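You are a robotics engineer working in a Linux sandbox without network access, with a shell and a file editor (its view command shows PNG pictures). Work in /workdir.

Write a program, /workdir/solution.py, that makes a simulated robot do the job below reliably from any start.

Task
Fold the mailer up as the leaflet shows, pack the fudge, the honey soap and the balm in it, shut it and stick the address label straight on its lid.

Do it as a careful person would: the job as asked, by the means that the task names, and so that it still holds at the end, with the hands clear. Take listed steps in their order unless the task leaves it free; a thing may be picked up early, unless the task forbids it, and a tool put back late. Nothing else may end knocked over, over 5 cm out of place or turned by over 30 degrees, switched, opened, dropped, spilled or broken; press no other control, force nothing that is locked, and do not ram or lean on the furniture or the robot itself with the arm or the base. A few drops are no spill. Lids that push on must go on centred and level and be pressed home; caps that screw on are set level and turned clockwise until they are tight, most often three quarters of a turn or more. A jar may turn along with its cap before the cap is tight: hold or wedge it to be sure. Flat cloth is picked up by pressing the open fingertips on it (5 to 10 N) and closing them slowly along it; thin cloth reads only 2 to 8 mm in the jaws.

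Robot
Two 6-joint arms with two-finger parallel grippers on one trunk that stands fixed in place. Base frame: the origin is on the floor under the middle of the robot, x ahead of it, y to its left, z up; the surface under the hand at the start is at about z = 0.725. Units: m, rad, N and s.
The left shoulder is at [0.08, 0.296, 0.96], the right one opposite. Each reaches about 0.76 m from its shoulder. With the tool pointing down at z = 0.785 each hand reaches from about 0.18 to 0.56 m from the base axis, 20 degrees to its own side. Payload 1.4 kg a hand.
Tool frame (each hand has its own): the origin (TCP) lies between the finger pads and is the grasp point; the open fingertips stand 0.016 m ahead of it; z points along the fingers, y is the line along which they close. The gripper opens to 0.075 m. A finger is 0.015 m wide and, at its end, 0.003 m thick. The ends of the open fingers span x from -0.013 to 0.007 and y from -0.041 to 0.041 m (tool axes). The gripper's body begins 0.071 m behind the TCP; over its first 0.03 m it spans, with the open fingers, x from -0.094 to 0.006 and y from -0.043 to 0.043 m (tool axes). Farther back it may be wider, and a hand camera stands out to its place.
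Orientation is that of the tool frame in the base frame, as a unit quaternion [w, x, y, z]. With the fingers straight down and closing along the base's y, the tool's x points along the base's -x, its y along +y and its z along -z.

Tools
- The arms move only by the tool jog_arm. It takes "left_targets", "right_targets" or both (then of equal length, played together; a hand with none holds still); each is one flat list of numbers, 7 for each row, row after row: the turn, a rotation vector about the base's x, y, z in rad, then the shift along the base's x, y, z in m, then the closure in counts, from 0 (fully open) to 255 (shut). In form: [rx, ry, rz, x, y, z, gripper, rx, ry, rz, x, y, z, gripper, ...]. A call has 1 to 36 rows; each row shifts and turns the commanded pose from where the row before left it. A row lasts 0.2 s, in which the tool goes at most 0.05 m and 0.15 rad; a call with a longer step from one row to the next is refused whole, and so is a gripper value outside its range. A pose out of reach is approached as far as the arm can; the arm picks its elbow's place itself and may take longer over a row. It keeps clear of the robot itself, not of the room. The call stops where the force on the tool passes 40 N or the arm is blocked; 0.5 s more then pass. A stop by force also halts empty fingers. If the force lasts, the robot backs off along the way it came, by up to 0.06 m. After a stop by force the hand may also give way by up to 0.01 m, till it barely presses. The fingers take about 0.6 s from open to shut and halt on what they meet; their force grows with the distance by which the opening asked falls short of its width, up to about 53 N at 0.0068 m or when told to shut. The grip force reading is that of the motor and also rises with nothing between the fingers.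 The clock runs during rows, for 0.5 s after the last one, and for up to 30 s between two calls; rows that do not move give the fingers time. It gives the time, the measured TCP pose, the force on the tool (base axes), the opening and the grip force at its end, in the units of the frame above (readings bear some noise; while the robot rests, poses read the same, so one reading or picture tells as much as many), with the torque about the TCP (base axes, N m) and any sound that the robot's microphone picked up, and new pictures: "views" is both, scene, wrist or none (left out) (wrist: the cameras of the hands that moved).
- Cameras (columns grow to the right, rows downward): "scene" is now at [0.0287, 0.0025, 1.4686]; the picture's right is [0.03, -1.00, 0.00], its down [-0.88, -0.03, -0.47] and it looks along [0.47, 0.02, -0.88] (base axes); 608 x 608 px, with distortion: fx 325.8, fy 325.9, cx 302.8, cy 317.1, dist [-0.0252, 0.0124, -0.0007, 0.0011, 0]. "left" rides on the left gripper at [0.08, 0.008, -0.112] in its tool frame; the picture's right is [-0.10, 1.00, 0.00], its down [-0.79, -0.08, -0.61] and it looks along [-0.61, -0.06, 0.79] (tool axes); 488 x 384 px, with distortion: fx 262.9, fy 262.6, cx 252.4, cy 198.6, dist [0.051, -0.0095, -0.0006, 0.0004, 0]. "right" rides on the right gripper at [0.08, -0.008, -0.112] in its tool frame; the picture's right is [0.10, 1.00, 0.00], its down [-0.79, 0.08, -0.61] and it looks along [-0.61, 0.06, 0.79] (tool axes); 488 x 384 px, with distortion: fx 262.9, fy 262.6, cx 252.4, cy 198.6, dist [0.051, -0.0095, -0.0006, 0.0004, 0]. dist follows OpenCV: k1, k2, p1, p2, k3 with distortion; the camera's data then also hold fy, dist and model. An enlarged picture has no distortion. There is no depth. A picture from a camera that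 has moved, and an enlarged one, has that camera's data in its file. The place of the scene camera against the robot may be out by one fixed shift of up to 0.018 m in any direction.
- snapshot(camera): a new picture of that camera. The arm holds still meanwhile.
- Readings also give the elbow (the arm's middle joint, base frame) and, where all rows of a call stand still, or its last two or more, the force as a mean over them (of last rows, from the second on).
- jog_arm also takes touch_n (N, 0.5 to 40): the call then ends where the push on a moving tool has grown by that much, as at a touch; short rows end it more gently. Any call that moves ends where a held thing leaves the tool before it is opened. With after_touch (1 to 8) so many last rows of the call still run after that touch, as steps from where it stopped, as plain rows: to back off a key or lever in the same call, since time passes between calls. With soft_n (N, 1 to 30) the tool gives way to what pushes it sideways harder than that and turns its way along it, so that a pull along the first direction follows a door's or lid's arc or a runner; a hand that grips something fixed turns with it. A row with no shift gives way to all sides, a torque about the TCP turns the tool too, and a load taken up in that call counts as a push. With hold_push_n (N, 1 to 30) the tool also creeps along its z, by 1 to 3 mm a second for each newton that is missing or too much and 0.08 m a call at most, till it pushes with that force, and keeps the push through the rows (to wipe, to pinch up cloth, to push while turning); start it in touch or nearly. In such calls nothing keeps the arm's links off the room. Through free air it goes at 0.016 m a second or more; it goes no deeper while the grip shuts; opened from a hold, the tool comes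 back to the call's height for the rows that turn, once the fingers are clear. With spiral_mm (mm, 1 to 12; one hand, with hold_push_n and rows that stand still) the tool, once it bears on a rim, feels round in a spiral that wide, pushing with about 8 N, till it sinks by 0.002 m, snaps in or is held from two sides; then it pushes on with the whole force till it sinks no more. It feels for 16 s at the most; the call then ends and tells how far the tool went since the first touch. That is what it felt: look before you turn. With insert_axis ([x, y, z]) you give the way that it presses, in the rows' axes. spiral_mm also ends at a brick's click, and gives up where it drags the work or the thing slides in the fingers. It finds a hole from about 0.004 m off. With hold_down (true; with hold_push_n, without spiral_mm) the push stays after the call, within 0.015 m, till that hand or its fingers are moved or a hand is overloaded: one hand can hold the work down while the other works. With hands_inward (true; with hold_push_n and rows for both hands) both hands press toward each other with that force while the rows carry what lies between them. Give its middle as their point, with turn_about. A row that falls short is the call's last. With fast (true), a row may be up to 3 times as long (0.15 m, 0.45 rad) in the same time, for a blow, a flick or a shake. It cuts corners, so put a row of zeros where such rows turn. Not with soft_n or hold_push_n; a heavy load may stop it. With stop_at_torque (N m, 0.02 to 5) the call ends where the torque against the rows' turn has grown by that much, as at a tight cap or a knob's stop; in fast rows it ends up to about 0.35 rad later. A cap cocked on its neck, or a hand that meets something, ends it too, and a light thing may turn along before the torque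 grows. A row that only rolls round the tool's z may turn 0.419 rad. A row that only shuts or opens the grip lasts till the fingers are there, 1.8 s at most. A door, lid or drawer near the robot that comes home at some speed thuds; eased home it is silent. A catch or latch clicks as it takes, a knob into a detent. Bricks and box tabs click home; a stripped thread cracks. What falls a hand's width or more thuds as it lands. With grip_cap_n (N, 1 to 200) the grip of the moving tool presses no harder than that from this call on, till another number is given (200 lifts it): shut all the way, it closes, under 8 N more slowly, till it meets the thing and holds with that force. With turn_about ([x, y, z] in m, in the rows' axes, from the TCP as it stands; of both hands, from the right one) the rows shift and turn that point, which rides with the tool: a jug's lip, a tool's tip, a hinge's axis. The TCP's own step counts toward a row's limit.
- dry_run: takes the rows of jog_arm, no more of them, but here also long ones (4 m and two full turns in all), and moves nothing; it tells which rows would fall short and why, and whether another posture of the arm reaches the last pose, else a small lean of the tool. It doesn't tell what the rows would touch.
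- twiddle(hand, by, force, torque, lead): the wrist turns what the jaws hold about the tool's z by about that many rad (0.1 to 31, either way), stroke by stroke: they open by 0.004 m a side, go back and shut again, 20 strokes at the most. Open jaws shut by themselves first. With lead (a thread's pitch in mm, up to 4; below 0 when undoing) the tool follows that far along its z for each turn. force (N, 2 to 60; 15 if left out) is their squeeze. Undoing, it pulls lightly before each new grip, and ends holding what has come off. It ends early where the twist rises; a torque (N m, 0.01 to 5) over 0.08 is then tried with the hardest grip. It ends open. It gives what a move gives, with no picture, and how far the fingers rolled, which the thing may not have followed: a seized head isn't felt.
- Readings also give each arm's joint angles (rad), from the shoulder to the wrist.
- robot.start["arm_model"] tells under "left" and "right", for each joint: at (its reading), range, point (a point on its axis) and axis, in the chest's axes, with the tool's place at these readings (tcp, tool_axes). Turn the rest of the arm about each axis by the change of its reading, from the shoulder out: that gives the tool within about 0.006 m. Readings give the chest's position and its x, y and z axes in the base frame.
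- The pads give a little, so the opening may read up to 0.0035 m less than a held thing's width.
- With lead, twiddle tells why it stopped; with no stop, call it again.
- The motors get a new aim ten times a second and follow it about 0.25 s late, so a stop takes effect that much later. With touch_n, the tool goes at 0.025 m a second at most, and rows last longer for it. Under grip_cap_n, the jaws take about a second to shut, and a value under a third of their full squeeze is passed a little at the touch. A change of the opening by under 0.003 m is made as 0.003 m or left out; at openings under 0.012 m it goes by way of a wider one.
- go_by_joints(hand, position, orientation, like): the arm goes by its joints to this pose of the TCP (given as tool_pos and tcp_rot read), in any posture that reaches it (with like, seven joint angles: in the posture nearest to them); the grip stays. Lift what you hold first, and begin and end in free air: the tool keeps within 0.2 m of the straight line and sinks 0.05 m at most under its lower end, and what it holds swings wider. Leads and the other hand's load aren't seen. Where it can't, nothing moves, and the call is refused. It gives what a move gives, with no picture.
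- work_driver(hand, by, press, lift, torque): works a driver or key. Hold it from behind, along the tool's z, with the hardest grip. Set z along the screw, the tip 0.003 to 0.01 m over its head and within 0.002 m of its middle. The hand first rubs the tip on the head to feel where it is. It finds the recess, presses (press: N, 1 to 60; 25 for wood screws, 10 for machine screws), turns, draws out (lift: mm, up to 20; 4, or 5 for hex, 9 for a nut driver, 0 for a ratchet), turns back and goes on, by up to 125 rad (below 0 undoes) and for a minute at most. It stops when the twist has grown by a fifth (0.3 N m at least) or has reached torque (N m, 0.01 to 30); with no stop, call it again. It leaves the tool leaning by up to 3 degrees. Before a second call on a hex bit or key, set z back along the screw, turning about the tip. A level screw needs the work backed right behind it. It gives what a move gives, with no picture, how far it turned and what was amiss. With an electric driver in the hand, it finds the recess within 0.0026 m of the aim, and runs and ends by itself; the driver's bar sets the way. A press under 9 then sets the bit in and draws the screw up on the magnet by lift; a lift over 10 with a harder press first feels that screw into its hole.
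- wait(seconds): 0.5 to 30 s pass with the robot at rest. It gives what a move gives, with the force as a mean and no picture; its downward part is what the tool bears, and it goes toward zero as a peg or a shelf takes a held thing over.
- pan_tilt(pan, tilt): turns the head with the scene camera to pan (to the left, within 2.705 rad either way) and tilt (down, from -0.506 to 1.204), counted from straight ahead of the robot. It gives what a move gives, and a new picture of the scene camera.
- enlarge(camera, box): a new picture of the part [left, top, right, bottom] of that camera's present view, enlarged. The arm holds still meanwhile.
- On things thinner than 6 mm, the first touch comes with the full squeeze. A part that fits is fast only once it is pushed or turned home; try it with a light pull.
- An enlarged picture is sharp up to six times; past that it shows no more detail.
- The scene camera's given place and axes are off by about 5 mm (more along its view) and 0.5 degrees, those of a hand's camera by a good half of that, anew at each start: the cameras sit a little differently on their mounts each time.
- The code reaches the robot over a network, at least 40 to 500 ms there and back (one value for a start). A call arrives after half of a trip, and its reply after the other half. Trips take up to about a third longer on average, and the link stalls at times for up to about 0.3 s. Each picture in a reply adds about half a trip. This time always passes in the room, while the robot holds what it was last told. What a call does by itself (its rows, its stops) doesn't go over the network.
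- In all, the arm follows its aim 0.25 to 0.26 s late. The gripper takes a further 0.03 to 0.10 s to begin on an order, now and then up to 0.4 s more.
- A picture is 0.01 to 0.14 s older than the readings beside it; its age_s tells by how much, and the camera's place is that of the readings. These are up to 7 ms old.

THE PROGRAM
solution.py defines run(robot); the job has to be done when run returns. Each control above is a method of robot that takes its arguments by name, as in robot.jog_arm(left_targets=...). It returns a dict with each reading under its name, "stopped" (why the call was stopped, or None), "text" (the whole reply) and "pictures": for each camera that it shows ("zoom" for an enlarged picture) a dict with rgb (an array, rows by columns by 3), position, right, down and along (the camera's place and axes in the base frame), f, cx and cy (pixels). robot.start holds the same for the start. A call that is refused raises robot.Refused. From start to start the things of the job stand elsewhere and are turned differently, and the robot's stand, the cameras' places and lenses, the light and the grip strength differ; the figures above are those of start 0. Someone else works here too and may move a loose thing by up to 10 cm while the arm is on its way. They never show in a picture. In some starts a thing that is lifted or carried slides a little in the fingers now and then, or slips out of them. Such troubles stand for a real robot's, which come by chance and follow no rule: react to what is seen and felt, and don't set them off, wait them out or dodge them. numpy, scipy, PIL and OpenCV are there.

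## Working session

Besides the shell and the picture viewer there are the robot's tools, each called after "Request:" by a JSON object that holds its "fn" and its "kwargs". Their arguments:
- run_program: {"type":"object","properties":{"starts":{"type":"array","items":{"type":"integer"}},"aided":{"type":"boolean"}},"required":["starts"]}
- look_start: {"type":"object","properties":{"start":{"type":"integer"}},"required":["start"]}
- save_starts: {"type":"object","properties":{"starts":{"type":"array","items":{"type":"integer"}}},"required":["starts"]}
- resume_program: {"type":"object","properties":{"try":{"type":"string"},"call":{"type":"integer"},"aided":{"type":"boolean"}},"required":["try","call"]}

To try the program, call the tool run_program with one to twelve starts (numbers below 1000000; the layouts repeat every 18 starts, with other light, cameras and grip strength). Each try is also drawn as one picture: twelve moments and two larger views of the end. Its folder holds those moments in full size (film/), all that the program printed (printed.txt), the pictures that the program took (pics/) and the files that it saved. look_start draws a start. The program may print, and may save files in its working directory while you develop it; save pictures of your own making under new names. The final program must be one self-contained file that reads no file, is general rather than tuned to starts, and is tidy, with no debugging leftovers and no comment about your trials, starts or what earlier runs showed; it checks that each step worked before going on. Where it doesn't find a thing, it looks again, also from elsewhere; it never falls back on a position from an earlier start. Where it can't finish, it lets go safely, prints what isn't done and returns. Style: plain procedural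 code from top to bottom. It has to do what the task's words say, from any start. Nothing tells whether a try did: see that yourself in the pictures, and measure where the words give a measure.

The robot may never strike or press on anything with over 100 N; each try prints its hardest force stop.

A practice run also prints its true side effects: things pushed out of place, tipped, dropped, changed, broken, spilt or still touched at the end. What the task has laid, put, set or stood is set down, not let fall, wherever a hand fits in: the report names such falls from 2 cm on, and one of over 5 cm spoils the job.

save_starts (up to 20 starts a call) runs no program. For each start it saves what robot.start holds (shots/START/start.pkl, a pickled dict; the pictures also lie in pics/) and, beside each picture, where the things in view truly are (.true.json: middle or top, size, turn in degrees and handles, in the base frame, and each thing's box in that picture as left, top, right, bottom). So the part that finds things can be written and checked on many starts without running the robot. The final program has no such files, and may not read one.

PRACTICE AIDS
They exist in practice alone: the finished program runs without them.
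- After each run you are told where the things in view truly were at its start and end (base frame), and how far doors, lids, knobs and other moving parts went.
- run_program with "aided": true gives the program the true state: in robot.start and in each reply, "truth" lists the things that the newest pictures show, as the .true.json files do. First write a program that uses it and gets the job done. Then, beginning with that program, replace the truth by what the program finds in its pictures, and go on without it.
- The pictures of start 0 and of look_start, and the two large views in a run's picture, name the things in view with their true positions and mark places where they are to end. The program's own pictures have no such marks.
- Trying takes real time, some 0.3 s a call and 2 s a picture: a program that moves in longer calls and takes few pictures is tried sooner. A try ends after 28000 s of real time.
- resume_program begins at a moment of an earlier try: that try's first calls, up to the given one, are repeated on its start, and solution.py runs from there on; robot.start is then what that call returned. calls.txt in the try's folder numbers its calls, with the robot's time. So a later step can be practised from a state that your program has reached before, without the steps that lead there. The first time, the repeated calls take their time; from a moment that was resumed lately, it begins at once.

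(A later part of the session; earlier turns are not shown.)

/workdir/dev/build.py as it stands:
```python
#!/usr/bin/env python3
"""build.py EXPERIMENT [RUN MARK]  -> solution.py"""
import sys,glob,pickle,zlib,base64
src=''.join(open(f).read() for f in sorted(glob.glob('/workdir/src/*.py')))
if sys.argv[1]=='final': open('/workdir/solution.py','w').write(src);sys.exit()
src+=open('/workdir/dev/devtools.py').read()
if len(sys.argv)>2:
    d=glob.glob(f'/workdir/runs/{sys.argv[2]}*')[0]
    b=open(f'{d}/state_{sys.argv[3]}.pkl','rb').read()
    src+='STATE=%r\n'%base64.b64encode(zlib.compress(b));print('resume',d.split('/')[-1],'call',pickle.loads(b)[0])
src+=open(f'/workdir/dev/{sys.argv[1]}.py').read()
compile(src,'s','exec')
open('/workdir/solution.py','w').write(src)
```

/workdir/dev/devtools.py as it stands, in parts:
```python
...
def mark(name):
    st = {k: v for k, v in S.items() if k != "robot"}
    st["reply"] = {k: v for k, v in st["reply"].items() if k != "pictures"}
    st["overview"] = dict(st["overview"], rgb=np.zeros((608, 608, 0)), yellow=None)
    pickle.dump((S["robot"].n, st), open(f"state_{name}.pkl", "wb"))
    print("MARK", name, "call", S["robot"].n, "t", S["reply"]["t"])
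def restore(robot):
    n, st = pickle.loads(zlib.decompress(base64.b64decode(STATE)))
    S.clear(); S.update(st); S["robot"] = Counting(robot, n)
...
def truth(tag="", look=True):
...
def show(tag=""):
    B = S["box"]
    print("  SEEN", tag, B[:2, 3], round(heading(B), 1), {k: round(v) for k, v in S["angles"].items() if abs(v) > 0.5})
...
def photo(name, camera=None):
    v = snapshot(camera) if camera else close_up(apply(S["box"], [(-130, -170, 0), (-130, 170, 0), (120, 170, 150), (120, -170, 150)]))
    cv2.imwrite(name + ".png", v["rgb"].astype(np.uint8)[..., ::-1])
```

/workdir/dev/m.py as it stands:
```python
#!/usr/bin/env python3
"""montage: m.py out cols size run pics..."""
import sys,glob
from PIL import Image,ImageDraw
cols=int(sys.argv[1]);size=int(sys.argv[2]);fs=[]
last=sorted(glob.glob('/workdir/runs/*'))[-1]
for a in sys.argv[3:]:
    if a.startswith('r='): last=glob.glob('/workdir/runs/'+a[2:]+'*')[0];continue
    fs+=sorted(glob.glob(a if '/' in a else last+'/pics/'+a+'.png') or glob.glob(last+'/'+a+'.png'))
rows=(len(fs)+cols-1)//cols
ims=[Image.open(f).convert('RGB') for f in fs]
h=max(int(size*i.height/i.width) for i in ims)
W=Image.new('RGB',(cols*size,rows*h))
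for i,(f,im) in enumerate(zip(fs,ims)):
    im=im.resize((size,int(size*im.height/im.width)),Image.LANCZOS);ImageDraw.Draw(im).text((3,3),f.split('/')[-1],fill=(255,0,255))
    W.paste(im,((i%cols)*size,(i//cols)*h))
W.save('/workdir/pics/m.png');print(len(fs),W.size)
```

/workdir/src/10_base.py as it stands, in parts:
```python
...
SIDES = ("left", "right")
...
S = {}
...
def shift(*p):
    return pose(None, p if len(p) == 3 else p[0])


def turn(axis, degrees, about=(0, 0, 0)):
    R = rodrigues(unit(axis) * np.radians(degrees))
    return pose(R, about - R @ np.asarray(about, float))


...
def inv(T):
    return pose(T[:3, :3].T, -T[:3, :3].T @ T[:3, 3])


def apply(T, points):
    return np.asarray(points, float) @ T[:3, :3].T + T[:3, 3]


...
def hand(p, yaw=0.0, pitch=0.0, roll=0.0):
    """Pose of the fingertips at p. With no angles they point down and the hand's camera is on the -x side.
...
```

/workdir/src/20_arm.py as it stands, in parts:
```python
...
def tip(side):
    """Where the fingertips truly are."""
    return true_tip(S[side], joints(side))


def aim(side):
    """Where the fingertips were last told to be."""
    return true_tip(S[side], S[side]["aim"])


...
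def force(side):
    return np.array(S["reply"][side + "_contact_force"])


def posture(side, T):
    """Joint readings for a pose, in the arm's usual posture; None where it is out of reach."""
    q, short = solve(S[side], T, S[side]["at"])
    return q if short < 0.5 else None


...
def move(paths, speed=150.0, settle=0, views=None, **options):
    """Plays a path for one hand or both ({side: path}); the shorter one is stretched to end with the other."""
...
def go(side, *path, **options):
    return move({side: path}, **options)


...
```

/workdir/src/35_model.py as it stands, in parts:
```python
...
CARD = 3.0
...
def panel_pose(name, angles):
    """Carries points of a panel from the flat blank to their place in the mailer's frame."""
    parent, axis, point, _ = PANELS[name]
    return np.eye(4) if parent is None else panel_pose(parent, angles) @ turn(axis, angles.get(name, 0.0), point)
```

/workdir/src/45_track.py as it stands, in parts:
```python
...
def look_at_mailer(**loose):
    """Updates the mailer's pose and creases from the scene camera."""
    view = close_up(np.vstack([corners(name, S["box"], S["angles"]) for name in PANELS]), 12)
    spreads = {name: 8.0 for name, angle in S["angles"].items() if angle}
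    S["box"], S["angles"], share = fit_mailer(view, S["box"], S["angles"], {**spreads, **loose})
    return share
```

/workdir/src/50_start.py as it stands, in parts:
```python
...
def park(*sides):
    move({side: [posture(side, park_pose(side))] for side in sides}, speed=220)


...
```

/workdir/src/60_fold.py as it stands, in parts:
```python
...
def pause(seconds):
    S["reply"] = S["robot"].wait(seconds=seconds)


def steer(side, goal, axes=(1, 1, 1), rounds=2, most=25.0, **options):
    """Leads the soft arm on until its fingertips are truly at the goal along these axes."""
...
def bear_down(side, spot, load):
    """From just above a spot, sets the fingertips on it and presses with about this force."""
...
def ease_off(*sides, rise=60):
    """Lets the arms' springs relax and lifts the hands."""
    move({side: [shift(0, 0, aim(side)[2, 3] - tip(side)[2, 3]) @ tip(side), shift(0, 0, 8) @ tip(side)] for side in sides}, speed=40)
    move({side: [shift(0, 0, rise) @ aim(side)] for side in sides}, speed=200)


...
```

Request:
{"fn": "resume_program", "kwargs": {"try": "024_start0", "call": 65, "aided": true}}

```text
start 0: the program ran to its end; ended at 144 s after 28 calls; force stops 0; side effects: gift is still touched; picture: runs/031_start0/film.png
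truly, at the start (base frame, m): mailer middle [0.406, -0.031, 0.726], turned -90.0 degrees; fudge middle [0.55, 0.192, 0.734], turned 158.0 degrees; mailer inside top [0.41, -0.031, 0.728], turned -90.0 degrees; honey soap middle [0.38, 0.367, 0.734], turned -55.0 degrees; balm middle [0.502, 0.295, 0.734], turned 175.0 degrees; address label middle [0.464, -0.336, 0.8], turned -123.0 degrees; mailer left inner wall middle [0.405, 0.164, 0.726], turned to 0.0 degrees (shut 90.0, open 0.0); mailer left wall top middle [0.405, 0.129, 0.726], turned to 0.0 degrees (shut 90.0, open 0.0); mailer left outer wall middle [0.406, 0.094, 0.726], turned to -0.0 degrees (shut 90.0, open 0.0); label feeder middle [0.498, -0.358, 0.762], turned -123.0 degrees; mailer left front ear middle [0.319, 0.084, 0.726], turned to -0.0 degrees (shut 90.0, open 0.0); mailer left back ear middle [0.492, 0.085, 0.726], turned to 0.0 degrees (shut 90.0, open 0.0); mailer left lid wing middle [0.58, 0.075, 0.726], turned to 0.0 degrees (shut 90.0, open 0.0); mailer front wall middle [0.318, -0.031, 0.726], turned to 0.0 degrees (shut 90.0, open 0.0); mailer right inner wall middle [0.406, -0.225, 0.726], turned to 0.0 degrees (shut 90.0, open 0.0); mailer back wall middle [0.494, -0.03, 0.726], turned to -0.0 degrees (shut 90.0, open 0.0)
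truly, at the end (base frame, m): mailer middle [0.32, 0.007, 0.726], turned -84.0 degrees; fudge middle [0.55, 0.192, 0.734], turned 158.0 degrees; mailer inside top [0.324, 0.008, 0.728], turned -84.0 degrees; honey soap middle [0.38, 0.367, 0.734], turned -55.0 degrees; balm middle [0.502, 0.295, 0.734], turned 175.0 degrees; address label middle [0.464, -0.336, 0.8], turned -123.0 degrees; mailer left lid wing middle [0.483, 0.13, 0.727], turned to -0.0 degrees (shut 90.0, open 0.0); mailer front wall middle [0.233, -0.002, 0.727], turned to 0.2 degrees (shut 90.0, open 0.0); mailer left back ear middle [0.394, 0.131, 0.727], turned to 0.1 degrees (shut 90.0, open 0.0); mailer right outer wall middle [0.334, -0.117, 0.726], turned to 0.0 degrees (shut 90.0, open 0.0); mailer back wall middle [0.408, 0.017, 0.726], turned to -0.0 degrees (shut 90.0, open 0.0); mailer right front ear middle [0.247, -0.117, 0.727], turned to 0.0 degrees (shut 90.0, open 0.0); mailer lid middle [0.494, 0.026, 0.727], turned to -0.0 degrees (shut 90.0, open 0.0); mailer left outer wall middle [0.307, 0.131, 0.727], turned to 0.0 degrees (shut 90.0, open 0.0); mailer left front ear middle [0.222, 0.112, 0.727], turned to 0.1 degrees (shut 90.0, open 0.0); mailer right wall top middle [0.338, -0.152, 0.727], turned to 0.5 degrees (shut 90.0, open 0.0)
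truly, parts that move: mailer left inner wall turns from 90 (shut) to 0 (open) degrees: 0 at the start, 0 to 0 on the way, -0 at the end; mailer left wall top turns from 90 (shut) to 0 (open) degrees: 0 at the start, 0 to 1.1 on the way, 1.1 at the end; mailer left outer wall turns from 90 (shut) to 0 (open) degrees: -0 at the start, -0 to -0 on the way, 0 at the end; mailer left front ear turns from 90 (shut) to 0 (open) degrees: -0 at the start, -0 to 0.1 on the way, 0.1 at the end; mailer left back ear turns from 90 (shut) to 0 (open) degrees: 0 at the start, 0 to 0.1 on the way, 0.1 at the end; mailer left lid wing turns from 90 (shut) to 0 (open) degrees: 0 at the start, 0 to 0 on the way, -0 at the end; mailer front wall turns from 90 (shut) to 0 (open) degrees: 0 at the start, 0 to 0.2 on the way, 0.2 at the end; mailer right inner wall turns from 90 (shut) to 0 (open) degrees: 0 at the start, 0 to 0 on the way, -0 at the end
   down tip [177.2 143.1   2.8] aim [177.2 142.1   2.6] F [-5.   0.8  4.3] H [-24.8 -12.    1.5] 22.7 T 77  box[320, 7, 726],-83,0
MARK down call 77 t 132.4
   in tip [176.7 139.4   2.7] aim [177.  133.    3.6] F [-3.5  3.6  5.5] H [-24.5 -11.6   1.6] 22.2 T 79  box[320, 7, 726],-83,0
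   in tip [176.6 136.1   3.2] aim [177.  124.    5.6] F [-4.7  5.6  3.4] H [-24.5 -11.6   1.6] 23.0 T 81  box[320, 7, 726],-83,0
   in tip [177.2 136.3   4. ] aim [177.  124.    7.1] F [1.7 6.1 2.1] H [-24.5 -11.6   1.6] 22.2 T 83  box[320, 7, 726],-83,0
   in tip [176.5 135.9   3.8] aim [177.  124.    8.6] F [ 0.8  3.5 -0.8] H [-24.5 -11.6   1.6] 22.3 T 85  box[320, 7, 726],-84,0
   in tip [176.  135.1   5. ] aim [177.  124.   10.6] F [ 1.8  2.1 -2.5] H [-24.2 -11.9   1.6] 21.5 T 87  box[320, 7, 726],-84,0
   in tip [174.2 127.2   9.9] aim [177.  124.   13.6] F [ 0.9 -0.6 -1.3] H [-23.8 -11.5   1.7] 22.9 T 89  box[320, 7, 726],-84,0
   in tip [175.6 124.   14.4] aim [177.  123.   17.6] F [ 0.2  0.5 -2.1] H [-23.8 -11.5   1.7] 22.6 T 91  box[320, 7, 726],-84,0
   up tip [172.2 121.9  32.9] aim [174. 121.  35.] F [ 3.4  0.  -1.8] H [-23.8 -11.5   1.7] 22.7 T 93  box[320, 7, 726],-84,0
```

```bash
cd /workdir; cat > dev/x6.py <<'EOF'
def zoom(name, side, box=(190, 110, 310, 200)):
    v = S["robot"].enlarge(camera=side, box=list(box))["pictures"]["zoom"]
    cv2.imwrite(name + ".png", v["rgb"][..., :3][..., ::-1])
def run(robot):
    restore(robot)
    s, o, B = "left", "right", S["box"]
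    def st(t):
        print("  ", t, "tip", (inv(B) @ tip(s))[:3, 3], "aim", (inv(B) @ aim(s))[:3, 3], "F", force(s), end=" "); truth()
    z = (inv(B) @ aim(s))[2, 3]
    zoom("a0", s)
    for k, (v, dz) in enumerate(((133, 1), (124, 3), (118, 5), (118, 7), (118, 9), (118, 11), (117, 15))):
        go(s, B @ hand((177, v, z + dz), 0, 14, -14), speed=30, settle=1); st("in"); zoom(f"a{k+1}", s)
EOF
python3 dev/build.py x6 031 down
```

```text
resume 031_start0 call 77
```

Request:
{"fn": "resume_program", "kwargs": {"try": "031_start0", "call": 77, "aided": true}}

```text
start 0: the program ran to its end; ended at 144 s after 22 calls; force stops 0; side effects: gift is still touched; picture: runs/032_start0/film.png
truly, at the start (base frame, m): mailer middle [0.406, -0.031, 0.726], turned -90.0 degrees; fudge middle [0.55, 0.192, 0.734], turned 158.0 degrees; mailer inside top [0.41, -0.031, 0.728], turned -90.0 degrees; honey soap middle [0.38, 0.367, 0.734], turned -55.0 degrees; balm middle [0.502, 0.295, 0.734], turned 175.0 degrees; address label middle [0.464, -0.336, 0.8], turned -123.0 degrees; mailer left inner wall middle [0.405, 0.164, 0.726], turned to 0.0 degrees (shut 90.0, open 0.0); mailer left wall top middle [0.405, 0.129, 0.726], turned to 0.0 degrees (shut 90.0, open 0.0); mailer left outer wall middle [0.406, 0.094, 0.726], turned to -0.0 degrees (shut 90.0, open 0.0); label feeder middle [0.498, -0.358, 0.762], turned -123.0 degrees; mailer left front ear middle [0.319, 0.084, 0.726], turned to -0.0 degrees (shut 90.0, open 0.0); mailer left back ear middle [0.492, 0.085, 0.726], turned to 0.0 degrees (shut 90.0, open 0.0); mailer left lid wing middle [0.58, 0.075, 0.726], turned to 0.0 degrees (shut 90.0, open 0.0); mailer front wall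 middle [0.318, -0.031, 0.726], turned to 0.0 degrees (shut 90.0, open 0.0); mailer right inner wall middle [0.406, -0.225, 0.726], turned to 0.0 degrees (shut 90.0, open 0.0); mailer back wall middle [0.494, -0.03, 0.726], turned to -0.0 degrees (shut 90.0, open 0.0)
truly, at the end (base frame, m): mailer middle [0.323, 0.007, 0.726], turned -85.0 degrees; fudge middle [0.55, 0.192, 0.734], turned 158.0 degrees; mailer inside top [0.327, 0.007, 0.728], turned -85.0 degrees; honey soap middle [0.38, 0.367, 0.734], turned -55.0 degrees; balm middle [0.502, 0.295, 0.734], turned 175.0 degrees; address label middle [0.464, -0.336, 0.8], turned -123.0 degrees; mailer left lid wing middle [0.489, 0.125, 0.727], turned to -0.0 degrees (shut 90.0, open 0.0); mailer front wall middle [0.235, 0.0, 0.727], turned to 0.2 degrees (shut 90.0, open 0.0); mailer left back ear middle [0.4, 0.128, 0.727], turned to 0.1 degrees (shut 90.0, open 0.0); mailer right outer wall middle [0.332, -0.118, 0.727], turned to 0.0 degrees (shut 90.0, open 0.0); mailer back wall middle [0.41, 0.013, 0.726], turned to 0.0 degrees (shut 90.0, open 0.0); mailer right front ear middle [0.245, -0.115, 0.727], turned to 0.0 degrees (shut 90.0, open 0.0); mailer lid middle [0.496, 0.02, 0.727], turned to -0.0 degrees (shut 90.0, open 0.0); mailer left outer wall middle [0.313, 0.131, 0.727], turned to 0.0 degrees (shut 90.0, open 0.0); mailer left front ear middle [0.227, 0.114, 0.727], turned to 0.1 degrees (shut 90.0, open 0.0); mailer right wall top middle [0.335, -0.153, 0.727], turned to 0.5 degrees (shut 90.0, open 0.0)
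truly, parts that move: mailer left inner wall turns from 90 (shut) to 0 (open) degrees: 0 at the start, 0 to 0 on the way, -0 at the end; mailer left wall top turns from 90 (shut) to 0 (open) degrees: 0 at the start, 0 to 1.1 on the way, 1.1 at the end; mailer left outer wall turns from 90 (shut) to 0 (open) degrees: -0 at the start, -0 to -0 on the way, 0 at the end; mailer left front ear turns from 90 (shut) to 0 (open) degrees: -0 at the start, -0 to 0.1 on the way, 0.1 at the end; mailer left back ear turns from 90 (shut) to 0 (open) degrees: 0 at the start, 0 to 0.1 on the way, 0.1 at the end; mailer left lid wing turns from 90 (shut) to 0 (open) degrees: 0 at the start, 0 to 0 on the way, -0 at the end; mailer front wall turns from 90 (shut) to 0 (open) degrees: 0 at the start, 0 to 0.2 on the way, 0.2 at the end; mailer right inner wall turns from 90 (shut) to 0 (open) degrees: 0 at the start, 0 to 0 on the way, -0 at the end
   in tip [177.  140.1   2.4] aim [177.  133.    3.6] F [-2.   4.4  6.8] T 80  box[320, 7, 726],-83,0
   in tip [176.7 136.    2.6] aim [177.  124.    5.6] F [-4.   6.   4.9] T 83  box[320, 7, 726],-83,0
   in tip [176.4 128.9   4.2] aim [177.  118.    7.6] F [-2.6  4.1  2. ] T 86  box[322, 6, 726],-85,0
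   in tip [175.9 127.3   4.7] aim [177.  118.    9.6] F [1.  2.  1.2] T 89  box[323, 6, 726],-85,0
   in tip [174.2 121.6   8.1] aim [177.  118.   11.6] F [ 3.2 -0.4 -2.4] T 92  box[323, 6, 726],-85,0
   in tip [175.8 120.5  10.7] aim [177.  118.   13.6] F [-0.5  0.2 -2. ] T 95  box[323, 6, 726],-85,0
   in tip [176.8 118.3  15.2] aim [177.  117.   17.6] F [ 2.4 -0.8 -1.7] T 98  box[323, 7, 726],-85,0
```

```bash
cd /workdir; python3 dev/m.py 4 380 'a*'
```

```text
8 (1520, 598)
```

View /workdir/pics/m.png

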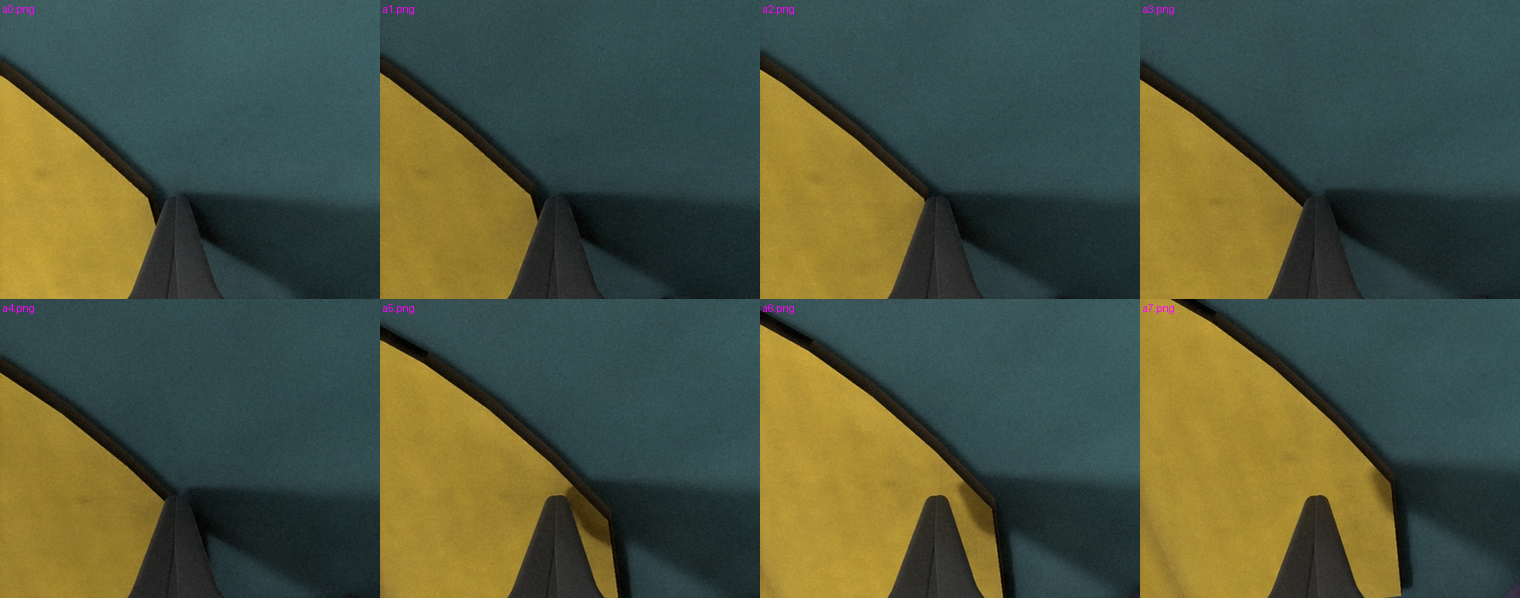

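```bash
cd /workdir; cat > dev/x5.py <<'EOF'
def side_hand(p, az, el, spin=0): return hand(p, -az, 0, -(90 - el)) @ turn(Z, spin)
def run(robot):
    restore(robot)
    global rep
    rep = lambda *a: None
    s, o, B = "left", "right", S["box"]
    H = B @ hand((140, 35, CARD), 40, 32, 0)
    P = B @ hand((186, 143, 0), 0, 5, -15)
    move({o: [(posture(o, shift(0, 0, 80) @ H), 0.0)], s: [(posture(s, shift(0, 0, 80) @ P), 0.0)]}, speed=220)
    move({o: [shift(0, 0, 5) @ H], s: [shift(0, 0, 5) @ P]}, settle=1)
    bear_down(o, H, 20)
    bear_down(s, P, 3)
    def st(t):
        print("  ", t, "tip", (inv(B) @ tip(s))[:3, 3], "aim", (inv(B) @ aim(s))[:3, 3], "F", force(s), "H", (inv(B) @ tip(o))[:3, 3], force(o)[2], end=" "); truth()
    st("down"); mark("down")
    z = (inv(B) @ aim(s))[2, 3]
    for v, dz in ((128, 1.5), (114, 4), (114, 6), (114, 8), (114, 11), (114, 16)):
        go(s, B @ hand((186, v, z + dz), 0, 5, -15), speed=30, settle=1); st("in")
    if S["robot"].fresh["mailer left lid wing"]["now"] < 4: return
    go(s, B @ hand((186, 115, 23), 0, 5, -35), speed=40, settle=1); st("roll")
    go(s, B @ hand((186, 119, 20), 0, 5, -52), speed=40, settle=1); st("roll"); photo("a")
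    ease_off(o)
    H = B @ hand((-25, -5, CARD), 90, 15, -8)
    go(o, shift(0, 0, 50) @ H, shift(0, 0, 5) @ H, settle=1)
    bear_down(o, H, 24); st("holder"); mark("holder")
    go(s, B @ hand((175, 112, 45), 0, 5, -60), speed=60, settle=1); st("roll")
    go(s, B @ side_hand((160, 95, 55), 0, 22), speed=60, settle=1); st("in"); photo("b")
    for th, r, az, el in [(45, 80, 12, 15), (65, 62, 12, 15), (90, 54, 8, 20), (115, 52, 0, 35), (130, 52, -5, 40), (142, 52, -10, 45)]:
        p = apply(panel_pose("back", {"back": th}), (56.5 + r, 76, -5))
        go(s, B @ side_hand(p, az, el), speed=60, settle=1); st(th); photo(f"c{th:03d}")
    mark("over")
EOF
python3 dev/build.py x5 024 dragged
```

```text
resume 024_start0 call 65
```

Request:
{"fn": "resume_program", "kwargs": {"try": "024_start0", "call": 65, "aided": true}}

```text
start 0: the program ran to its end; ended at 144 s after 26 calls; force stops 0; side effects: gift lid is still touched; picture: runs/033_start0/film.png
truly, at the start (base frame, m): mailer middle [0.406, -0.031, 0.726], turned -90.0 degrees; fudge middle [0.55, 0.192, 0.734], turned 158.0 degrees; mailer inside top [0.41, -0.031, 0.728], turned -90.0 degrees; honey soap middle [0.38, 0.367, 0.734], turned -55.0 degrees; balm middle [0.502, 0.295, 0.734], turned 175.0 degrees; address label middle [0.464, -0.336, 0.8], turned -123.0 degrees; mailer left inner wall middle [0.405, 0.164, 0.726], turned to 0.0 degrees (shut 90.0, open 0.0); mailer left wall top middle [0.405, 0.129, 0.726], turned to 0.0 degrees (shut 90.0, open 0.0); mailer left outer wall middle [0.406, 0.094, 0.726], turned to -0.0 degrees (shut 90.0, open 0.0); label feeder middle [0.498, -0.358, 0.762], turned -123.0 degrees; mailer left front ear middle [0.319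, 0.084, 0.726], turned to -0.0 degrees (shut 90.0, open 0.0); mailer left back ear middle [0.492, 0.085, 0.726], turned to 0.0 degrees (shut 90.0, open 0.0); mailer left lid wing middle [0.58, 0.075, 0.726], turned to 0.0 degrees (shut 90.0, open 0.0); mailer front wall middle [0.318, -0.031, 0.726], turned to 0.0 degrees (shut 90.0, open 0.0); mailer right inner wall middle [0.406, -0.225, 0.726], turned to 0.0 degrees (shut 90.0, open 0.0); mailer back wall middle [0.494, -0.03, 0.726], turned to -0.0 degrees (shut 90.0, open 0.0)
truly, at the end (base frame, m): mailer middle [0.326, 0.013, 0.727], turned -83.0 degrees; fudge middle [0.55, 0.192, 0.734], turned 158.0 degrees; mailer inside top [0.33, 0.013, 0.728], turned -83.0 degrees; honey soap middle [0.38, 0.367, 0.734], turned -55.0 degrees; balm middle [0.502, 0.295, 0.734], turned 175.0 degrees; mailer left lid wing middle [0.488, 0.138, 0.727], turned to 0.2 degrees (shut 90.0, open 0.0); mailer lid middle [0.499, 0.033, 0.726], turned to 0.1 degrees (shut 90.0, open 0.0); mailer back wall middle [0.414, 0.023, 0.726], turned to -0.1 degrees (shut 90.0, open 0.0); mailer left back ear middle [0.399, 0.137, 0.727], turned to 0.1 degrees (shut 90.0, open 0.0); mailer tuck flap middle [0.582, 0.043, 0.727], turned to 0.0 degrees (shut 90.0, open 0.0); mailer right lid wing middle [0.512, -0.072, 0.727], turned to 0.1 degrees (shut 90.0, open 0.0); mailer right back ear middle [0.425, -0.091, 0.727], turned to 0.1 degrees (shut 90.0, open 0.0); mailer left outer wall middle [0.312, 0.137, 0.727], turned to 0.0 degrees (shut 90.0, open 0.0); mailer left wall top middle [0.308, 0.172, 0.727], turned to 1.1 degrees (shut 90.0, open 0.0); mailer left inner wall middle [0.304, 0.206, 0.727], turned to -0.0 degrees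 (shut 90.0, open 0.0); mailer right outer wall middle [0.34, -0.111, 0.727], turned to -0.0 degrees (shut 90.0, open 0.0)
truly, parts that move: mailer left inner wall turns from 90 (shut) to 0 (open) degrees: 0 at the start, 0 to 0 on the way, -0 at the end; mailer left wall top turns from 90 (shut) to 0 (open) degrees: 0 at the start, 0 to 1.1 on the way, 1.1 at the end; mailer left outer wall turns from 90 (shut) to 0 (open) degrees: -0 at the start, -0 to -0 on the way, 0 at the end; mailer left front ear turns from 90 (shut) to 0 (open) degrees: -0 at the start, -0 to -0 on the way, -0 at the end; mailer left back ear turns from 90 (shut) to 0 (open) degrees: 0 at the start, 0 to 0.1 on the way, 0.1 at the end; mailer left lid wing turns from 90 (shut) to 0 (open) degrees: 0 at the start, 0 to 0.2 on the way, 0.2 at the end; mailer front wall turns from 90 (shut) to 0 (open) degrees: 0 at the start, 0 to 0 on the way, 0 at the end; mailer right inner wall turns from 90 (shut) to 0 (open) degrees: 0 at the start, 0 to 0 on the way, -0 at the end
   down tip [186.7 142.5   3.6] aim [186.2 141.3   1.8] F [-1.7  1.8  7.2] H [145.1  38.8   3.3] 16.9 T 79  box[326, 13, 727],-83,0 Lt=1
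MARK down call 79 t 135.2
   in tip [186.3 140.3   3.5] aim [186.  128.    3.3] F [-4.   6.9  7.1] H [145.   38.7   2.8] 17.8 T 81  box[326, 13, 727],-83,0 Lt=1
   in tip [184.4 117.3   4.6] aim [186.  114.    5.8] F [-3.1  1.5  1.8] H [145.3  39.4   3.5] 17.7 T 83  box[326, 13, 727],-83,0 Lt=1
   in tip [184.8 115.9   5.8] aim [186.  114.    7.8] F [ 2.2 -0.4 -0.1] H [145.3  39.4   3.5] 17.3 T 85  box[326, 13, 727],-83,0 Lt=1
   in tip [185.3 115.8   6.6] aim [186.  114.    9.8] F [ 4.  -1.2 -1.8] H [145.3  39.4   3.5] 17.0 T 87  box[326, 13, 727],-83,0 Lt=1
   in tip [185.3 115.6  10. ] aim [186.  114.   12.8] F [ 3.3 -0.2 -1.7] H [145.3  39.4   3.5] 18.2 T 89  box[326, 13, 727],-83,0 Lt=1
   in tip [184.7 115.6  14.3] aim [186.  114.   17.8] F [ 1.  -0.1 -2.5] H [145.1  39.2   3. ] 17.5 T 91  box[326, 13, 727],-83,0 Lt=1
```

```bash
cd /workdir; python3 - <<'EOF'
s=open('dev/x5.py').read()
s=s.replace("""    move({o: [shift(0, 0, 5) @ H], s: [shift(0, 0, 5) @ P]}, settle=1)
    bear_down(o, H, 20)
""","""    move({o: [shift(0, 0, 5) @ H], s: [shift(0, 0, 15) @ P]}, settle=1)
    bear_down(o, H, 20)
    slid = shift((tip(o) - H)[:3, 3] * (1, 1, 0))
    B = S["box"] = slid @ B; P = slid @ P
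    go(s, shift(0, 0, 5) @ P, settle=1)
""")
open('dev/x5.py','w').write(s)
EOF
python3 dev/build.py x5 024 dragged
```

```text
resume 024_start0 call 65
```

Request:
{"fn": "resume_program", "kwargs": {"try": "024_start0", "call": 65, "aided": true}}

```text
start 0: the program ran to its end; ended at 176 s after 65 calls; force stops 0; side effects: gift is still touched; picture: runs/034_start0/film.png
truly, at the start (base frame, m): mailer middle [0.406, -0.031, 0.726], turned -90.0 degrees; fudge middle [0.55, 0.192, 0.734], turned 158.0 degrees; mailer inside top [0.41, -0.031, 0.728], turned -90.0 degrees; honey soap middle [0.38, 0.367, 0.734], turned -55.0 degrees; balm middle [0.502, 0.295, 0.734], turned 175.0 degrees; address label middle [0.464, -0.336, 0.8], turned -123.0 degrees; mailer left inner wall middle [0.405, 0.164, 0.726], turned to 0.0 degrees (shut 90.0, open 0.0); mailer left wall top middle [0.405, 0.129, 0.726], turned to 0.0 degrees (shut 90.0, open 0.0); mailer left outer wall middle [0.406, 0.094, 0.726], turned to -0.0 degrees (shut 90.0, open 0.0); label feeder middle [0.498, -0.358, 0.762], turned -123.0 degrees; mailer left front ear middle [0.319, 0.084, 0.726], turned to -0.0 degrees (shut 90.0, open 0.0); mailer left back ear middle [0.492, 0.085, 0.726], turned to 0.0 degrees (shut 90.0, open 0.0); mailer left lid wing middle [0.58, 0.075, 0.726], turned to 0.0 degrees (shut 90.0, open 0.0); mailer front wall middle [0.318, -0.031, 0.726], turned to 0.0 degrees (shut 90.0, open 0.0); mailer right inner wall middle [0.406, -0.225, 0.726], turned to 0.0 degrees (shut 90.0, open 0.0); mailer back wall middle [0.494, -0.03, 0.726], turned to -0.0 degrees (shut 90.0, open 0.0)
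truly, at the end (base frame, m): mailer middle [0.329, 0.015, 0.726], turned -87.0 degrees; fudge middle [0.55, 0.192, 0.734], turned 158.0 degrees; mailer inside top [0.333, 0.016, 0.728], turned -87.0 degrees; honey soap middle [0.38, 0.367, 0.734], turned -55.0 degrees; balm middle [0.502, 0.295, 0.734], turned 175.0 degrees; mailer front wall middle [0.241, 0.01, 0.727], turned to 0.2 degrees (shut 90.0, open 0.0); mailer left outer wall middle [0.322, 0.14, 0.726], turned to 0.0 degrees (shut 90.0, open 0.0); mailer left wall top middle [0.32, 0.175, 0.727], turned to 1.0 degrees (shut 90.0, open 0.0); mailer left back ear middle [0.409, 0.135, 0.727], turned to 0.2 degrees (shut 90.0, open 0.0); mailer left front ear middle [0.236, 0.125, 0.727], turned to 0.1 degrees (shut 90.0, open 0.0); mailer right front ear middle [0.249, -0.104, 0.727], turned to 0.0 degrees (shut 90.0, open 0.0); mailer right outer wall middle [0.336, -0.11, 0.727], turned to 0.1 degrees (shut 90.0, open 0.0); mailer left inner wall middle [0.318, 0.209, 0.727], turned to -0.0 degrees (shut 90.0, open 0.0); mailer back wall middle [0.417, 0.02, 0.726], turned to -0.0 degrees (shut 90.0, open 0.0); mailer right wall top middle [0.338, -0.144, 0.727], turned to 0.5 degrees (shut 90.0, open 0.0); mailer left lid wing middle [0.497, 0.13, 0.727], turned to 0.2 degrees (shut 90.0, open 0.0)
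truly, parts that move: mailer left inner wall turns from 90 (shut) to 0 (open) degrees: 0 at the start, 0 to 0 on the way, -0 at the end; mailer left wall top turns from 90 (shut) to 0 (open) degrees: 0 at the start, 0 to 1.1 on the way, 1 at the end; mailer left outer wall turns from 90 (shut) to 0 (open) degrees: -0 at the start, -0 to -0 on the way, 0 at the end; mailer left front ear turns from 90 (shut) to 0 (open) degrees: -0 at the start, -0 to 0.1 on the way, 0.1 at the end; mailer left back ear turns from 90 (shut) to 0 (open) degrees: 0 at the start, 0 to 0.2 on the way, 0.2 at the end; mailer left lid wing turns from 90 (shut) to 0 (open) degrees: 0 at the start, 0 to 10.6 on the way, 0.2 at the end; mailer front wall turns from 90 (shut) to 0 (open) degrees: 0 at the start, 0 to 0.2 on the way, 0.2 at the end; mailer right inner wall turns from 90 (shut) to 0 (open) degrees: 0 at the start, 0 to 0 on the way, -0 at the end
   down tip [185.2 142.3   2.4] aim [184.4 142.3   1.6] F [3.7 1.  4.2] H [140.2  35.1   4.1] 15.3 T 81  box[325, 11, 727],-83,0 Lt=1
MARK down call 81 t 136.8
   in tip [184.2 137.8   2.3] aim [186.  128.    3.1] F [-5.3  5.2  3.1] H [140.2  35.1   4.1] 15.1 T 83  box[325, 11, 727],-83,0 Lt=1
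   in tip [182.8 134.1   1.6] aim [186.  114.    5.6] F [-4.6  8.2  3.5] H [141.8  34.5   3.7] 13.7 T 85  box[326, 13, 727],-85,0 Lt=1
   in tip [183.7 134.1   2.9] aim [186.  114.    7.6] F [-4.   8.9  1.6] H [141.8  34.5   3.7] 14.1 T 87  box[326, 13, 727],-85,0 Lt=1
   in tip [183.9 134.5   2.9] aim [186.  114.    9.6] F [ 2.8  5.4 -0.6] H [141.8  34.5   3.7] 14.3 T 89  box[326, 13, 727],-85,0 Lt=1
   in tip [184.3 134.3   5.1] aim [186.  114.   12.6] F [-1.3  6.6 -1.4] H [141.8  34.5   3.7] 14.2 T 91  box[326, 13, 727],-85,0 Lw=2 Lt=1
   in tip [184.5 133.6  10.2] aim [186.  114.   17.6] F [ 0.6  5.8 -2.5] H [141.8  34.5   3.7] 14.1 T 93  box[326, 13, 727],-85,0 Lw=8 Lt=1
   roll tip [186.8 132.3  12.5] aim [186. 115.  23.] F [-2.5  6.7  0.2] H [142.4  34.2   3.8] 14.2 T 95  box[327, 14, 727],-85,0 Lw=11 Lt=1
   roll tip [188.8 130.8   8.9] aim [186. 119.  20.] F [0.2 7.5 2. ] H [143.9  33.3   3.7] 14.5 T 97  box[328, 15, 727],-86,0 Lw=8 Lt=1
   holder tip [185.2 120.6  17.1] aim [186. 119.  20.] F [-1.2  0.3  1.2] H [-25.1  -5.5   1.8] 21.2 T 107  box[328, 15, 726],-87,0
MARK holder call 107 t 160.6
   roll tip [173.4 113.2  40.5] aim [175. 112.  45.] F [ 3.7  0.7 -2.4] H [-25.1  -5.5   1.8] 21.0 T 109  box[329, 15, 726],-87,0
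   in tip [159.9  96.3  52.7] aim [160.  95.  55.] F [-0.8  0.8  1.7] H [-25.1  -5.5   1.8] 20.8 T 111  box[329, 15, 726],-87,0
   45 tip [117.6  75.5  51. ] aim [117.7  76.   53.5] F [-2.9 -0.7  1.5] H [-25.1  -5.5   1.8] 21.5 T 114  box[329, 15, 726],-87,0 Lt=1
   65 tip [87.7 77.5 50.1] aim [88.6 76.  54.9] F [ 2.7  1.5 -2.4] H [-25.1  -5.5   1.8] 21.3 T 117  box[329, 15, 726],-87,0 Lt=1
   90 tip [63.  75.7 55.3] aim [63.  76.  55.5] F [-1.  -0.6 -0.8] H [-25.   -5.6   1.8] 22.0 T 120  box[329, 15, 726],-87,0 Lt=1
   115 tip [39.6 75.5 51.4] aim [40.4 76.  51.4] F [-0.3  0.2 -3.9] H [-25.   -5.6   1.8] 21.1 T 123  box[329, 15, 726],-87,0 Lt=1
   130 tip [27.  76.2 43.6] aim [28.1 76.  45.5] F [ 1.1  1.2 -1. ] H [-25.3  -6.    1.1] 20.6 T 126  box[329, 15, 726],-87,0 Lt=1
   142 tip [17.5 75.9 36.6] aim [19.5 76.  38.6] F [ 2.1  0.2 -2.7] H [-25.3  -6.    1.1] 21.8 T 129  box[329, 15, 726],-87,0 Lt=1
MARK over call 130 t 175.2
```

```bash
cd /workdir; python3 - <<'EOF'
s=open('dev/x5.py').read()
a=s.index('    for v, dz in ((128'); b=s.index('    for th, r, az, el in')
s=s[:a]+'''    go(s, *[B @ hand((186, v, z + dz), 0, 5, -15) for v, dz in ((128, 1.5), (114, 4))], speed=30, settle=1); st("in")
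    go(s, *[B @ hand((186, v, z + dz), 0, 5, -15) for v, dz in ((114, 6), (114, 8), (114, 11), (114, 16))], speed=30, settle=1); st("up")
    for a in (20, 28, 36):
        r = np.radians(a)
        go(s, B @ hand((186, 114 - 54 * (1 - np.cos(r)), z + 6 + 54 * np.sin(r)), 0, 5, -15), speed=30, settle=1); st(a)
    pause(3)
    go(s, B @ hand((186, 150, 40), 0, 5, -15), speed=60, settle=1); st("free")
    if S["robot"].fresh["mailer left lid wing"]["now"] < 4: return
    ease_off(o)
    park(*SIDES); look_at_mailer(**{"left wing": 20}); show(); B = S["box"]; mark("wing")
    H = B @ hand((-25, -5, CARD), 90, 15, -8)
    P = B @ hand((178, 146, 6), 0, 5, -45)
    move({o: [(posture(o, shift(0, 0, 80) @ H), 0.0)], s: [(posture(s, shift(0, 20, 60) @ P), 0.0)]}, speed=220)
    move({o: [shift(0, 0, 5) @ H], s: [P]}, settle=1)
    bear_down(o, H, 24); steer(s, P); st("holder"); mark("holder")
    go(s, B @ hand((178, 122, 7), 0, 5, -45), speed=60, settle=1); st("under")
    go(s, B @ hand((175, 108, 40), 0, 5, -60), speed=60, settle=1); st("roll"); photo("a")
    go(s, B @ side_hand((160, 92, 55), 0, 22), speed=60, settle=1); st("in"); photo("b")
'''+s[b:]
open('dev/x5.py','w').write(s)
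EOF
python3 dev/build.py x5 024 dragged
```

```text
resume 024_start0 call 65
```

Request:
{"fn": "resume_program", "kwargs": {"try": "024_start0", "call": 65, "aided": true}}

```text
start 0: the program ran to its end; ended at 188 s after 68 calls; force stops 0; side effects: gift is still touched; picture: runs/035_start0/film.png
truly, at the start (base frame, m): mailer middle [0.406, -0.031, 0.726], turned -90.0 degrees; fudge middle [0.55, 0.192, 0.734], turned 158.0 degrees; mailer inside top [0.41, -0.031, 0.728], turned -90.0 degrees; honey soap middle [0.38, 0.367, 0.734], turned -55.0 degrees; balm middle [0.502, 0.295, 0.734], turned 175.0 degrees; address label middle [0.464, -0.336, 0.8], turned -123.0 degrees; mailer left inner wall middle [0.405, 0.164, 0.726], turned to 0.0 degrees (shut 90.0, open 0.0); mailer left wall top middle [0.405, 0.129, 0.726], turned to 0.0 degrees (shut 90.0, open 0.0); mailer left outer wall middle [0.406, 0.094, 0.726], turned to -0.0 degrees (shut 90.0, open 0.0); label feeder middle [0.498, -0.358, 0.762], turned -123.0 degrees; mailer left front ear middle [0.319, 0.084, 0.726], turned to -0.0 degrees (shut 90.0, open 0.0); mailer left back ear middle [0.492, 0.085, 0.726], turned to 0.0 degrees (shut 90.0, open 0.0); mailer left lid wing middle [0.58, 0.075, 0.726], turned to 0.0 degrees (shut 90.0, open 0.0); mailer front wall middle [0.318, -0.031, 0.726], turned to 0.0 degrees (shut 90.0, open 0.0); mailer right inner wall middle [0.406, -0.225, 0.726], turned to 0.0 degrees (shut 90.0, open 0.0); mailer back wall middle [0.494, -0.03, 0.726], turned to -0.0 degrees (shut 90.0, open 0.0)
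truly, at the end (base frame, m): mailer middle [0.335, 0.015, 0.726], turned -89.0 degrees; fudge middle [0.556, 0.178, 0.734], turned 170.0 degrees; mailer inside top [0.339, 0.015, 0.728], turned -89.0 degrees; honey soap middle [0.38, 0.367, 0.734], turned -55.0 degrees; balm middle [0.502, 0.295, 0.734], turned 175.0 degrees; mailer left outer wall middle [0.332, 0.14, 0.727], turned to 0.0 degrees (shut 90.0, open 0.0); mailer front wall middle [0.247, 0.013, 0.727], turned to 0.2 degrees (shut 90.0, open 0.0); mailer left wall top middle [0.331, 0.175, 0.727], turned to 0.8 degrees (shut 90.0, open 0.0); mailer left back ear middle [0.419, 0.132, 0.727], turned to 0.1 degrees (shut 90.0, open 0.0); mailer left front ear middle [0.246, 0.128, 0.727], turned to 0.1 degrees (shut 90.0, open 0.0); mailer left inner wall middle [0.331, 0.209, 0.727], turned to -0.0 degrees (shut 90.0, open 0.0); mailer back wall middle [0.423, 0.017, 0.727], turned to 0.0 degrees (shut 90.0, open 0.0); mailer right outer wall middle [0.338, -0.11, 0.727], turned to 0.0 degrees (shut 90.0, open 0.0); mailer right front ear middle [0.251, -0.102, 0.727], turned to 0.0 degrees (shut 90.0, open 0.0); mailer right wall top middle [0.339, -0.145, 0.727], turned to 0.5 degrees (shut 90.0, open 0.0); mailer left lid wing middle [0.507, 0.122, 0.737], turned to 27.6 degrees (shut 90.0, open 0.0)
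truly, parts that move: mailer left inner wall turns from 90 (shut) to 0 (open) degrees: 0 at the start, 0 to 0 on the way, -0 at the end; mailer left wall top turns from 90 (shut) to 0 (open) degrees: 0 at the start, 0 to 1.1 on the way, 0.8 at the end; mailer left outer wall turns from 90 (shut) to 0 (open) degrees: -0 at the start, -0 to -0 on the way, 0 at the end; mailer left front ear turns from 90 (shut) to 0 (open) degrees: -0 at the start, -0 to 0.1 on the way, 0.1 at the end; mailer left back ear turns from 90 (shut) to 0 (open) degrees: 0 at the start, 0 to 0.1 on the way, 0.1 at the end; mailer left lid wing turns from 90 (shut) to 0 (open) degrees: 0 at the start, 0 to 59 on the way, 27.6 at the end; mailer front wall turns from 90 (shut) to 0 (open) degrees: 0 at the start, 0 to 0.2 on the way, 0.2 at the end; mailer right inner wall turns from 90 (shut) to 0 (open) degrees: 0 at the start, 0 to 0 on the way, -0 at the end
   down tip [184.2 142.4   2.5] aim [184.4 142.3   2.6] F [0.9 1.8 3.2] H [140.2  35.1   4.1] 15.3 T 81  box[325, 11, 727],-83,0 Lt=1
MARK down call 81 t 136.8
   in tip [184.4 134.3   2.1] aim [186.  114.    6.6] F [-3.9  8.3  1.1] H [141.5  34.3   3.5] 13.1 T 83  box[326, 13, 727],-84,0 Lt=1
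   up tip [185.6 133.7  10.7] aim [186.  114.   18.6] F [ 0.3  6.8 -2.9] H [141.5  34.3   3.5] 14.7 T 85  box[326, 13, 727],-84,0 Lw=8 Lt=1
   20 tip [185.4 131.3  18.9] aim [186.  110.7  27.1] F [-0.5  6.7 -1.9] H [141.5  34.3   3.5] 14.4 T 87  box[326, 13, 727],-84,0 Lw=18 Lt=1
   28 tip [185.  128.2  26.2] aim [186.  107.7  34. ] F [-0.9  6.6 -0.4] H [141.8  34.5   3.7] 14.7 T 89  box[326, 13, 727],-84,0 Lw=26 Lt=1
   36 tip [185.4 124.1  34. ] aim [186.  103.7  40.4] F [-0.6  6.5  0.9] H [141.8  34.5   3.7] 13.8 T 91  box[326, 13, 727],-84,0 Lw=36 Lt=1
   free tip [183.2 150.6  37.4] aim [186. 150.  40.] F [ 4.2 -0.5 -1. ] H [141.6  34.8   3.7] 13.8 T 94  box[326, 13, 727],-84,0 Lw=16 Lt=1
  SEEN  [351.3  16.1] 5.2 {'left wing': 16}
MARK wing call 98 t 158.3
   holder tip [175.6 141.4  12.9] aim [184.8 154.7 -10. ] F [-6.2  3.  17.2] H [-25.8  -7.6   1.2] 20.4 T 107  box[330, 17, 726],-85,0 Lw=16
MARK holder call 107 t 170.4
   under tip [177.9 121.4  12.7] aim [178. 122.   7.] F [-2.4  2.4  7.6] H [-21.3  -8.    1.5] 18.1 T 109  box[335, 15, 726],-89,0 Lw=16
   roll tip [175.2 111.9  35.1] aim [175. 108.  40.] F [ 1.4  1.2 -0.5] H [-21.9  -7.5   1.5] 19.1 T 111  box[335, 15, 726],-89,0 B=2 Lw=38
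   in tip [162.2  95.2  48.5] aim [160.  92.  55.] F [-1.6  1.7  1.5] H [-21.3  -8.    1.5] 19.3 T 114  box[335, 15, 726],-89,0 B=4 Lw=59 L=2
   45 tip [117.8  77.4  52. ] aim [117.7  76.   53.5] F [-3.1 -1.5  2.2] H [-20.9  -7.6   1.6] 19.4 T 117  box[335, 15, 726],-89,0 Lw=28 Lt=1
   65 tip [87.3 78.  51. ] aim [88.6 76.  54.9] F [ 2.8  2.2 -2.5] H [-21.5  -7.1   1.6] 19.8 T 120  box[335, 15, 726],-89,0 Lw=28 Lt=1
   90 tip [61.1 77.1 54.4] aim [63.  76.  55.5] F [ 3.2  0.9 -2.5] H [-20.9  -7.6   1.6] 18.8 T 123  box[335, 15, 726],-89,0 Lw=28 Lt=1
   115 tip [39.2 76.7 50.3] aim [40.4 76.  51.4] F [ 1.7  0.3 -2. ] H [-21.5  -7.1   1.6] 18.9 T 126  box[335, 15, 726],-89,0 Lw=28 Lt=1
   130 tip [26.7 77.2 44.7] aim [28.1 76.  45.5] F [ 2.1  0.9 -2. ] H [-21.5  -7.1   1.6] 18.8 T 129  box[335, 15, 726],-89,0 Lt=1
   142 tip [16.9 77.3 37. ] aim [19.5 76.  38.6] F [ 2.  -0.4 -1.5] H [-21.5  -7.1   1.6] 18.4 T 132  box[335, 15, 726],-89,0 Lt=1
MARK over call 133 t 187.3
```

```bash
cd /workdir; cat $(ls -d runs/* | tail -1)/printed.txt | cut -c1-170| head -12; python3 dev/m.py 4 380 a b 'c0*' 'c1*'
```

```text
   down tip [184.2 142.4   2.5] aim [184.4 142.3   2.6] F [0.9 1.8 3.2] H [140.2  35.1   4.1] 15.3 T 81  box[325, 11, 727],-83,0 Lt=1
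MARK down call 81 t 136.8
   in tip [184.4 134.3   2.1] aim [186.  114.    6.6] F [-3.9  8.3  1.1] H [141.5  34.3   3.5] 13.1 T 83  box[326, 13, 727],-84,0 Lt=1
   up tip [185.6 133.7  10.7] aim [186.  114.   18.6] F [ 0.3  6.8 -2.9] H [141.5  34.3   3.5] 14.7 T 85  box[326, 13, 727],-84,0 Lw=8 Lt=1
   20 tip [185.4 131.3  18.9] aim [186.  110.7  27.1] F [-0.5  6.7 -1.9] H [141.5  34.3   3.5] 14.4 T 87  box[326, 13, 727],-84,0 Lw=18 Lt=1
   28 tip [185.  128.2  26.2] aim [186.  107.7  34. ] F [-0.9  6.6 -0.4] H [141.8  34.5   3.7] 14.7 T 89  box[326, 13, 727],-84,0 Lw=26 Lt=1
   36 tip [185.4 124.1  34. ] aim [186.  103.7  40.4] F [-0.6  6.5  0.9] H [141.8  34.5   3.7] 13.8 T 91  box[326, 13, 727],-84,0 Lw=36 Lt=1
   free tip [183.2 150.6  37.4] aim [186. 150.  40.] F [ 4.2 -0.5 -1. ] H [141.6  34.8   3.7] 13.8 T 94  box[326, 13, 727],-84,0 Lw=16 Lt=1
  SEEN  [351.3  16.1] 5.2 {'left wing': 16}
MARK wing call 98 t 158.3
   holder tip [175.6 141.4  12.9] aim [184.8 154.7 -10. ] F [-6.2  3.  17.2] H [-25.8  -7.6   1.2] 20.4 T 107  box[330, 17, 726],-85,0 Lw=16
MARK holder call 107 t 170.4
8 (1520, 760)
```

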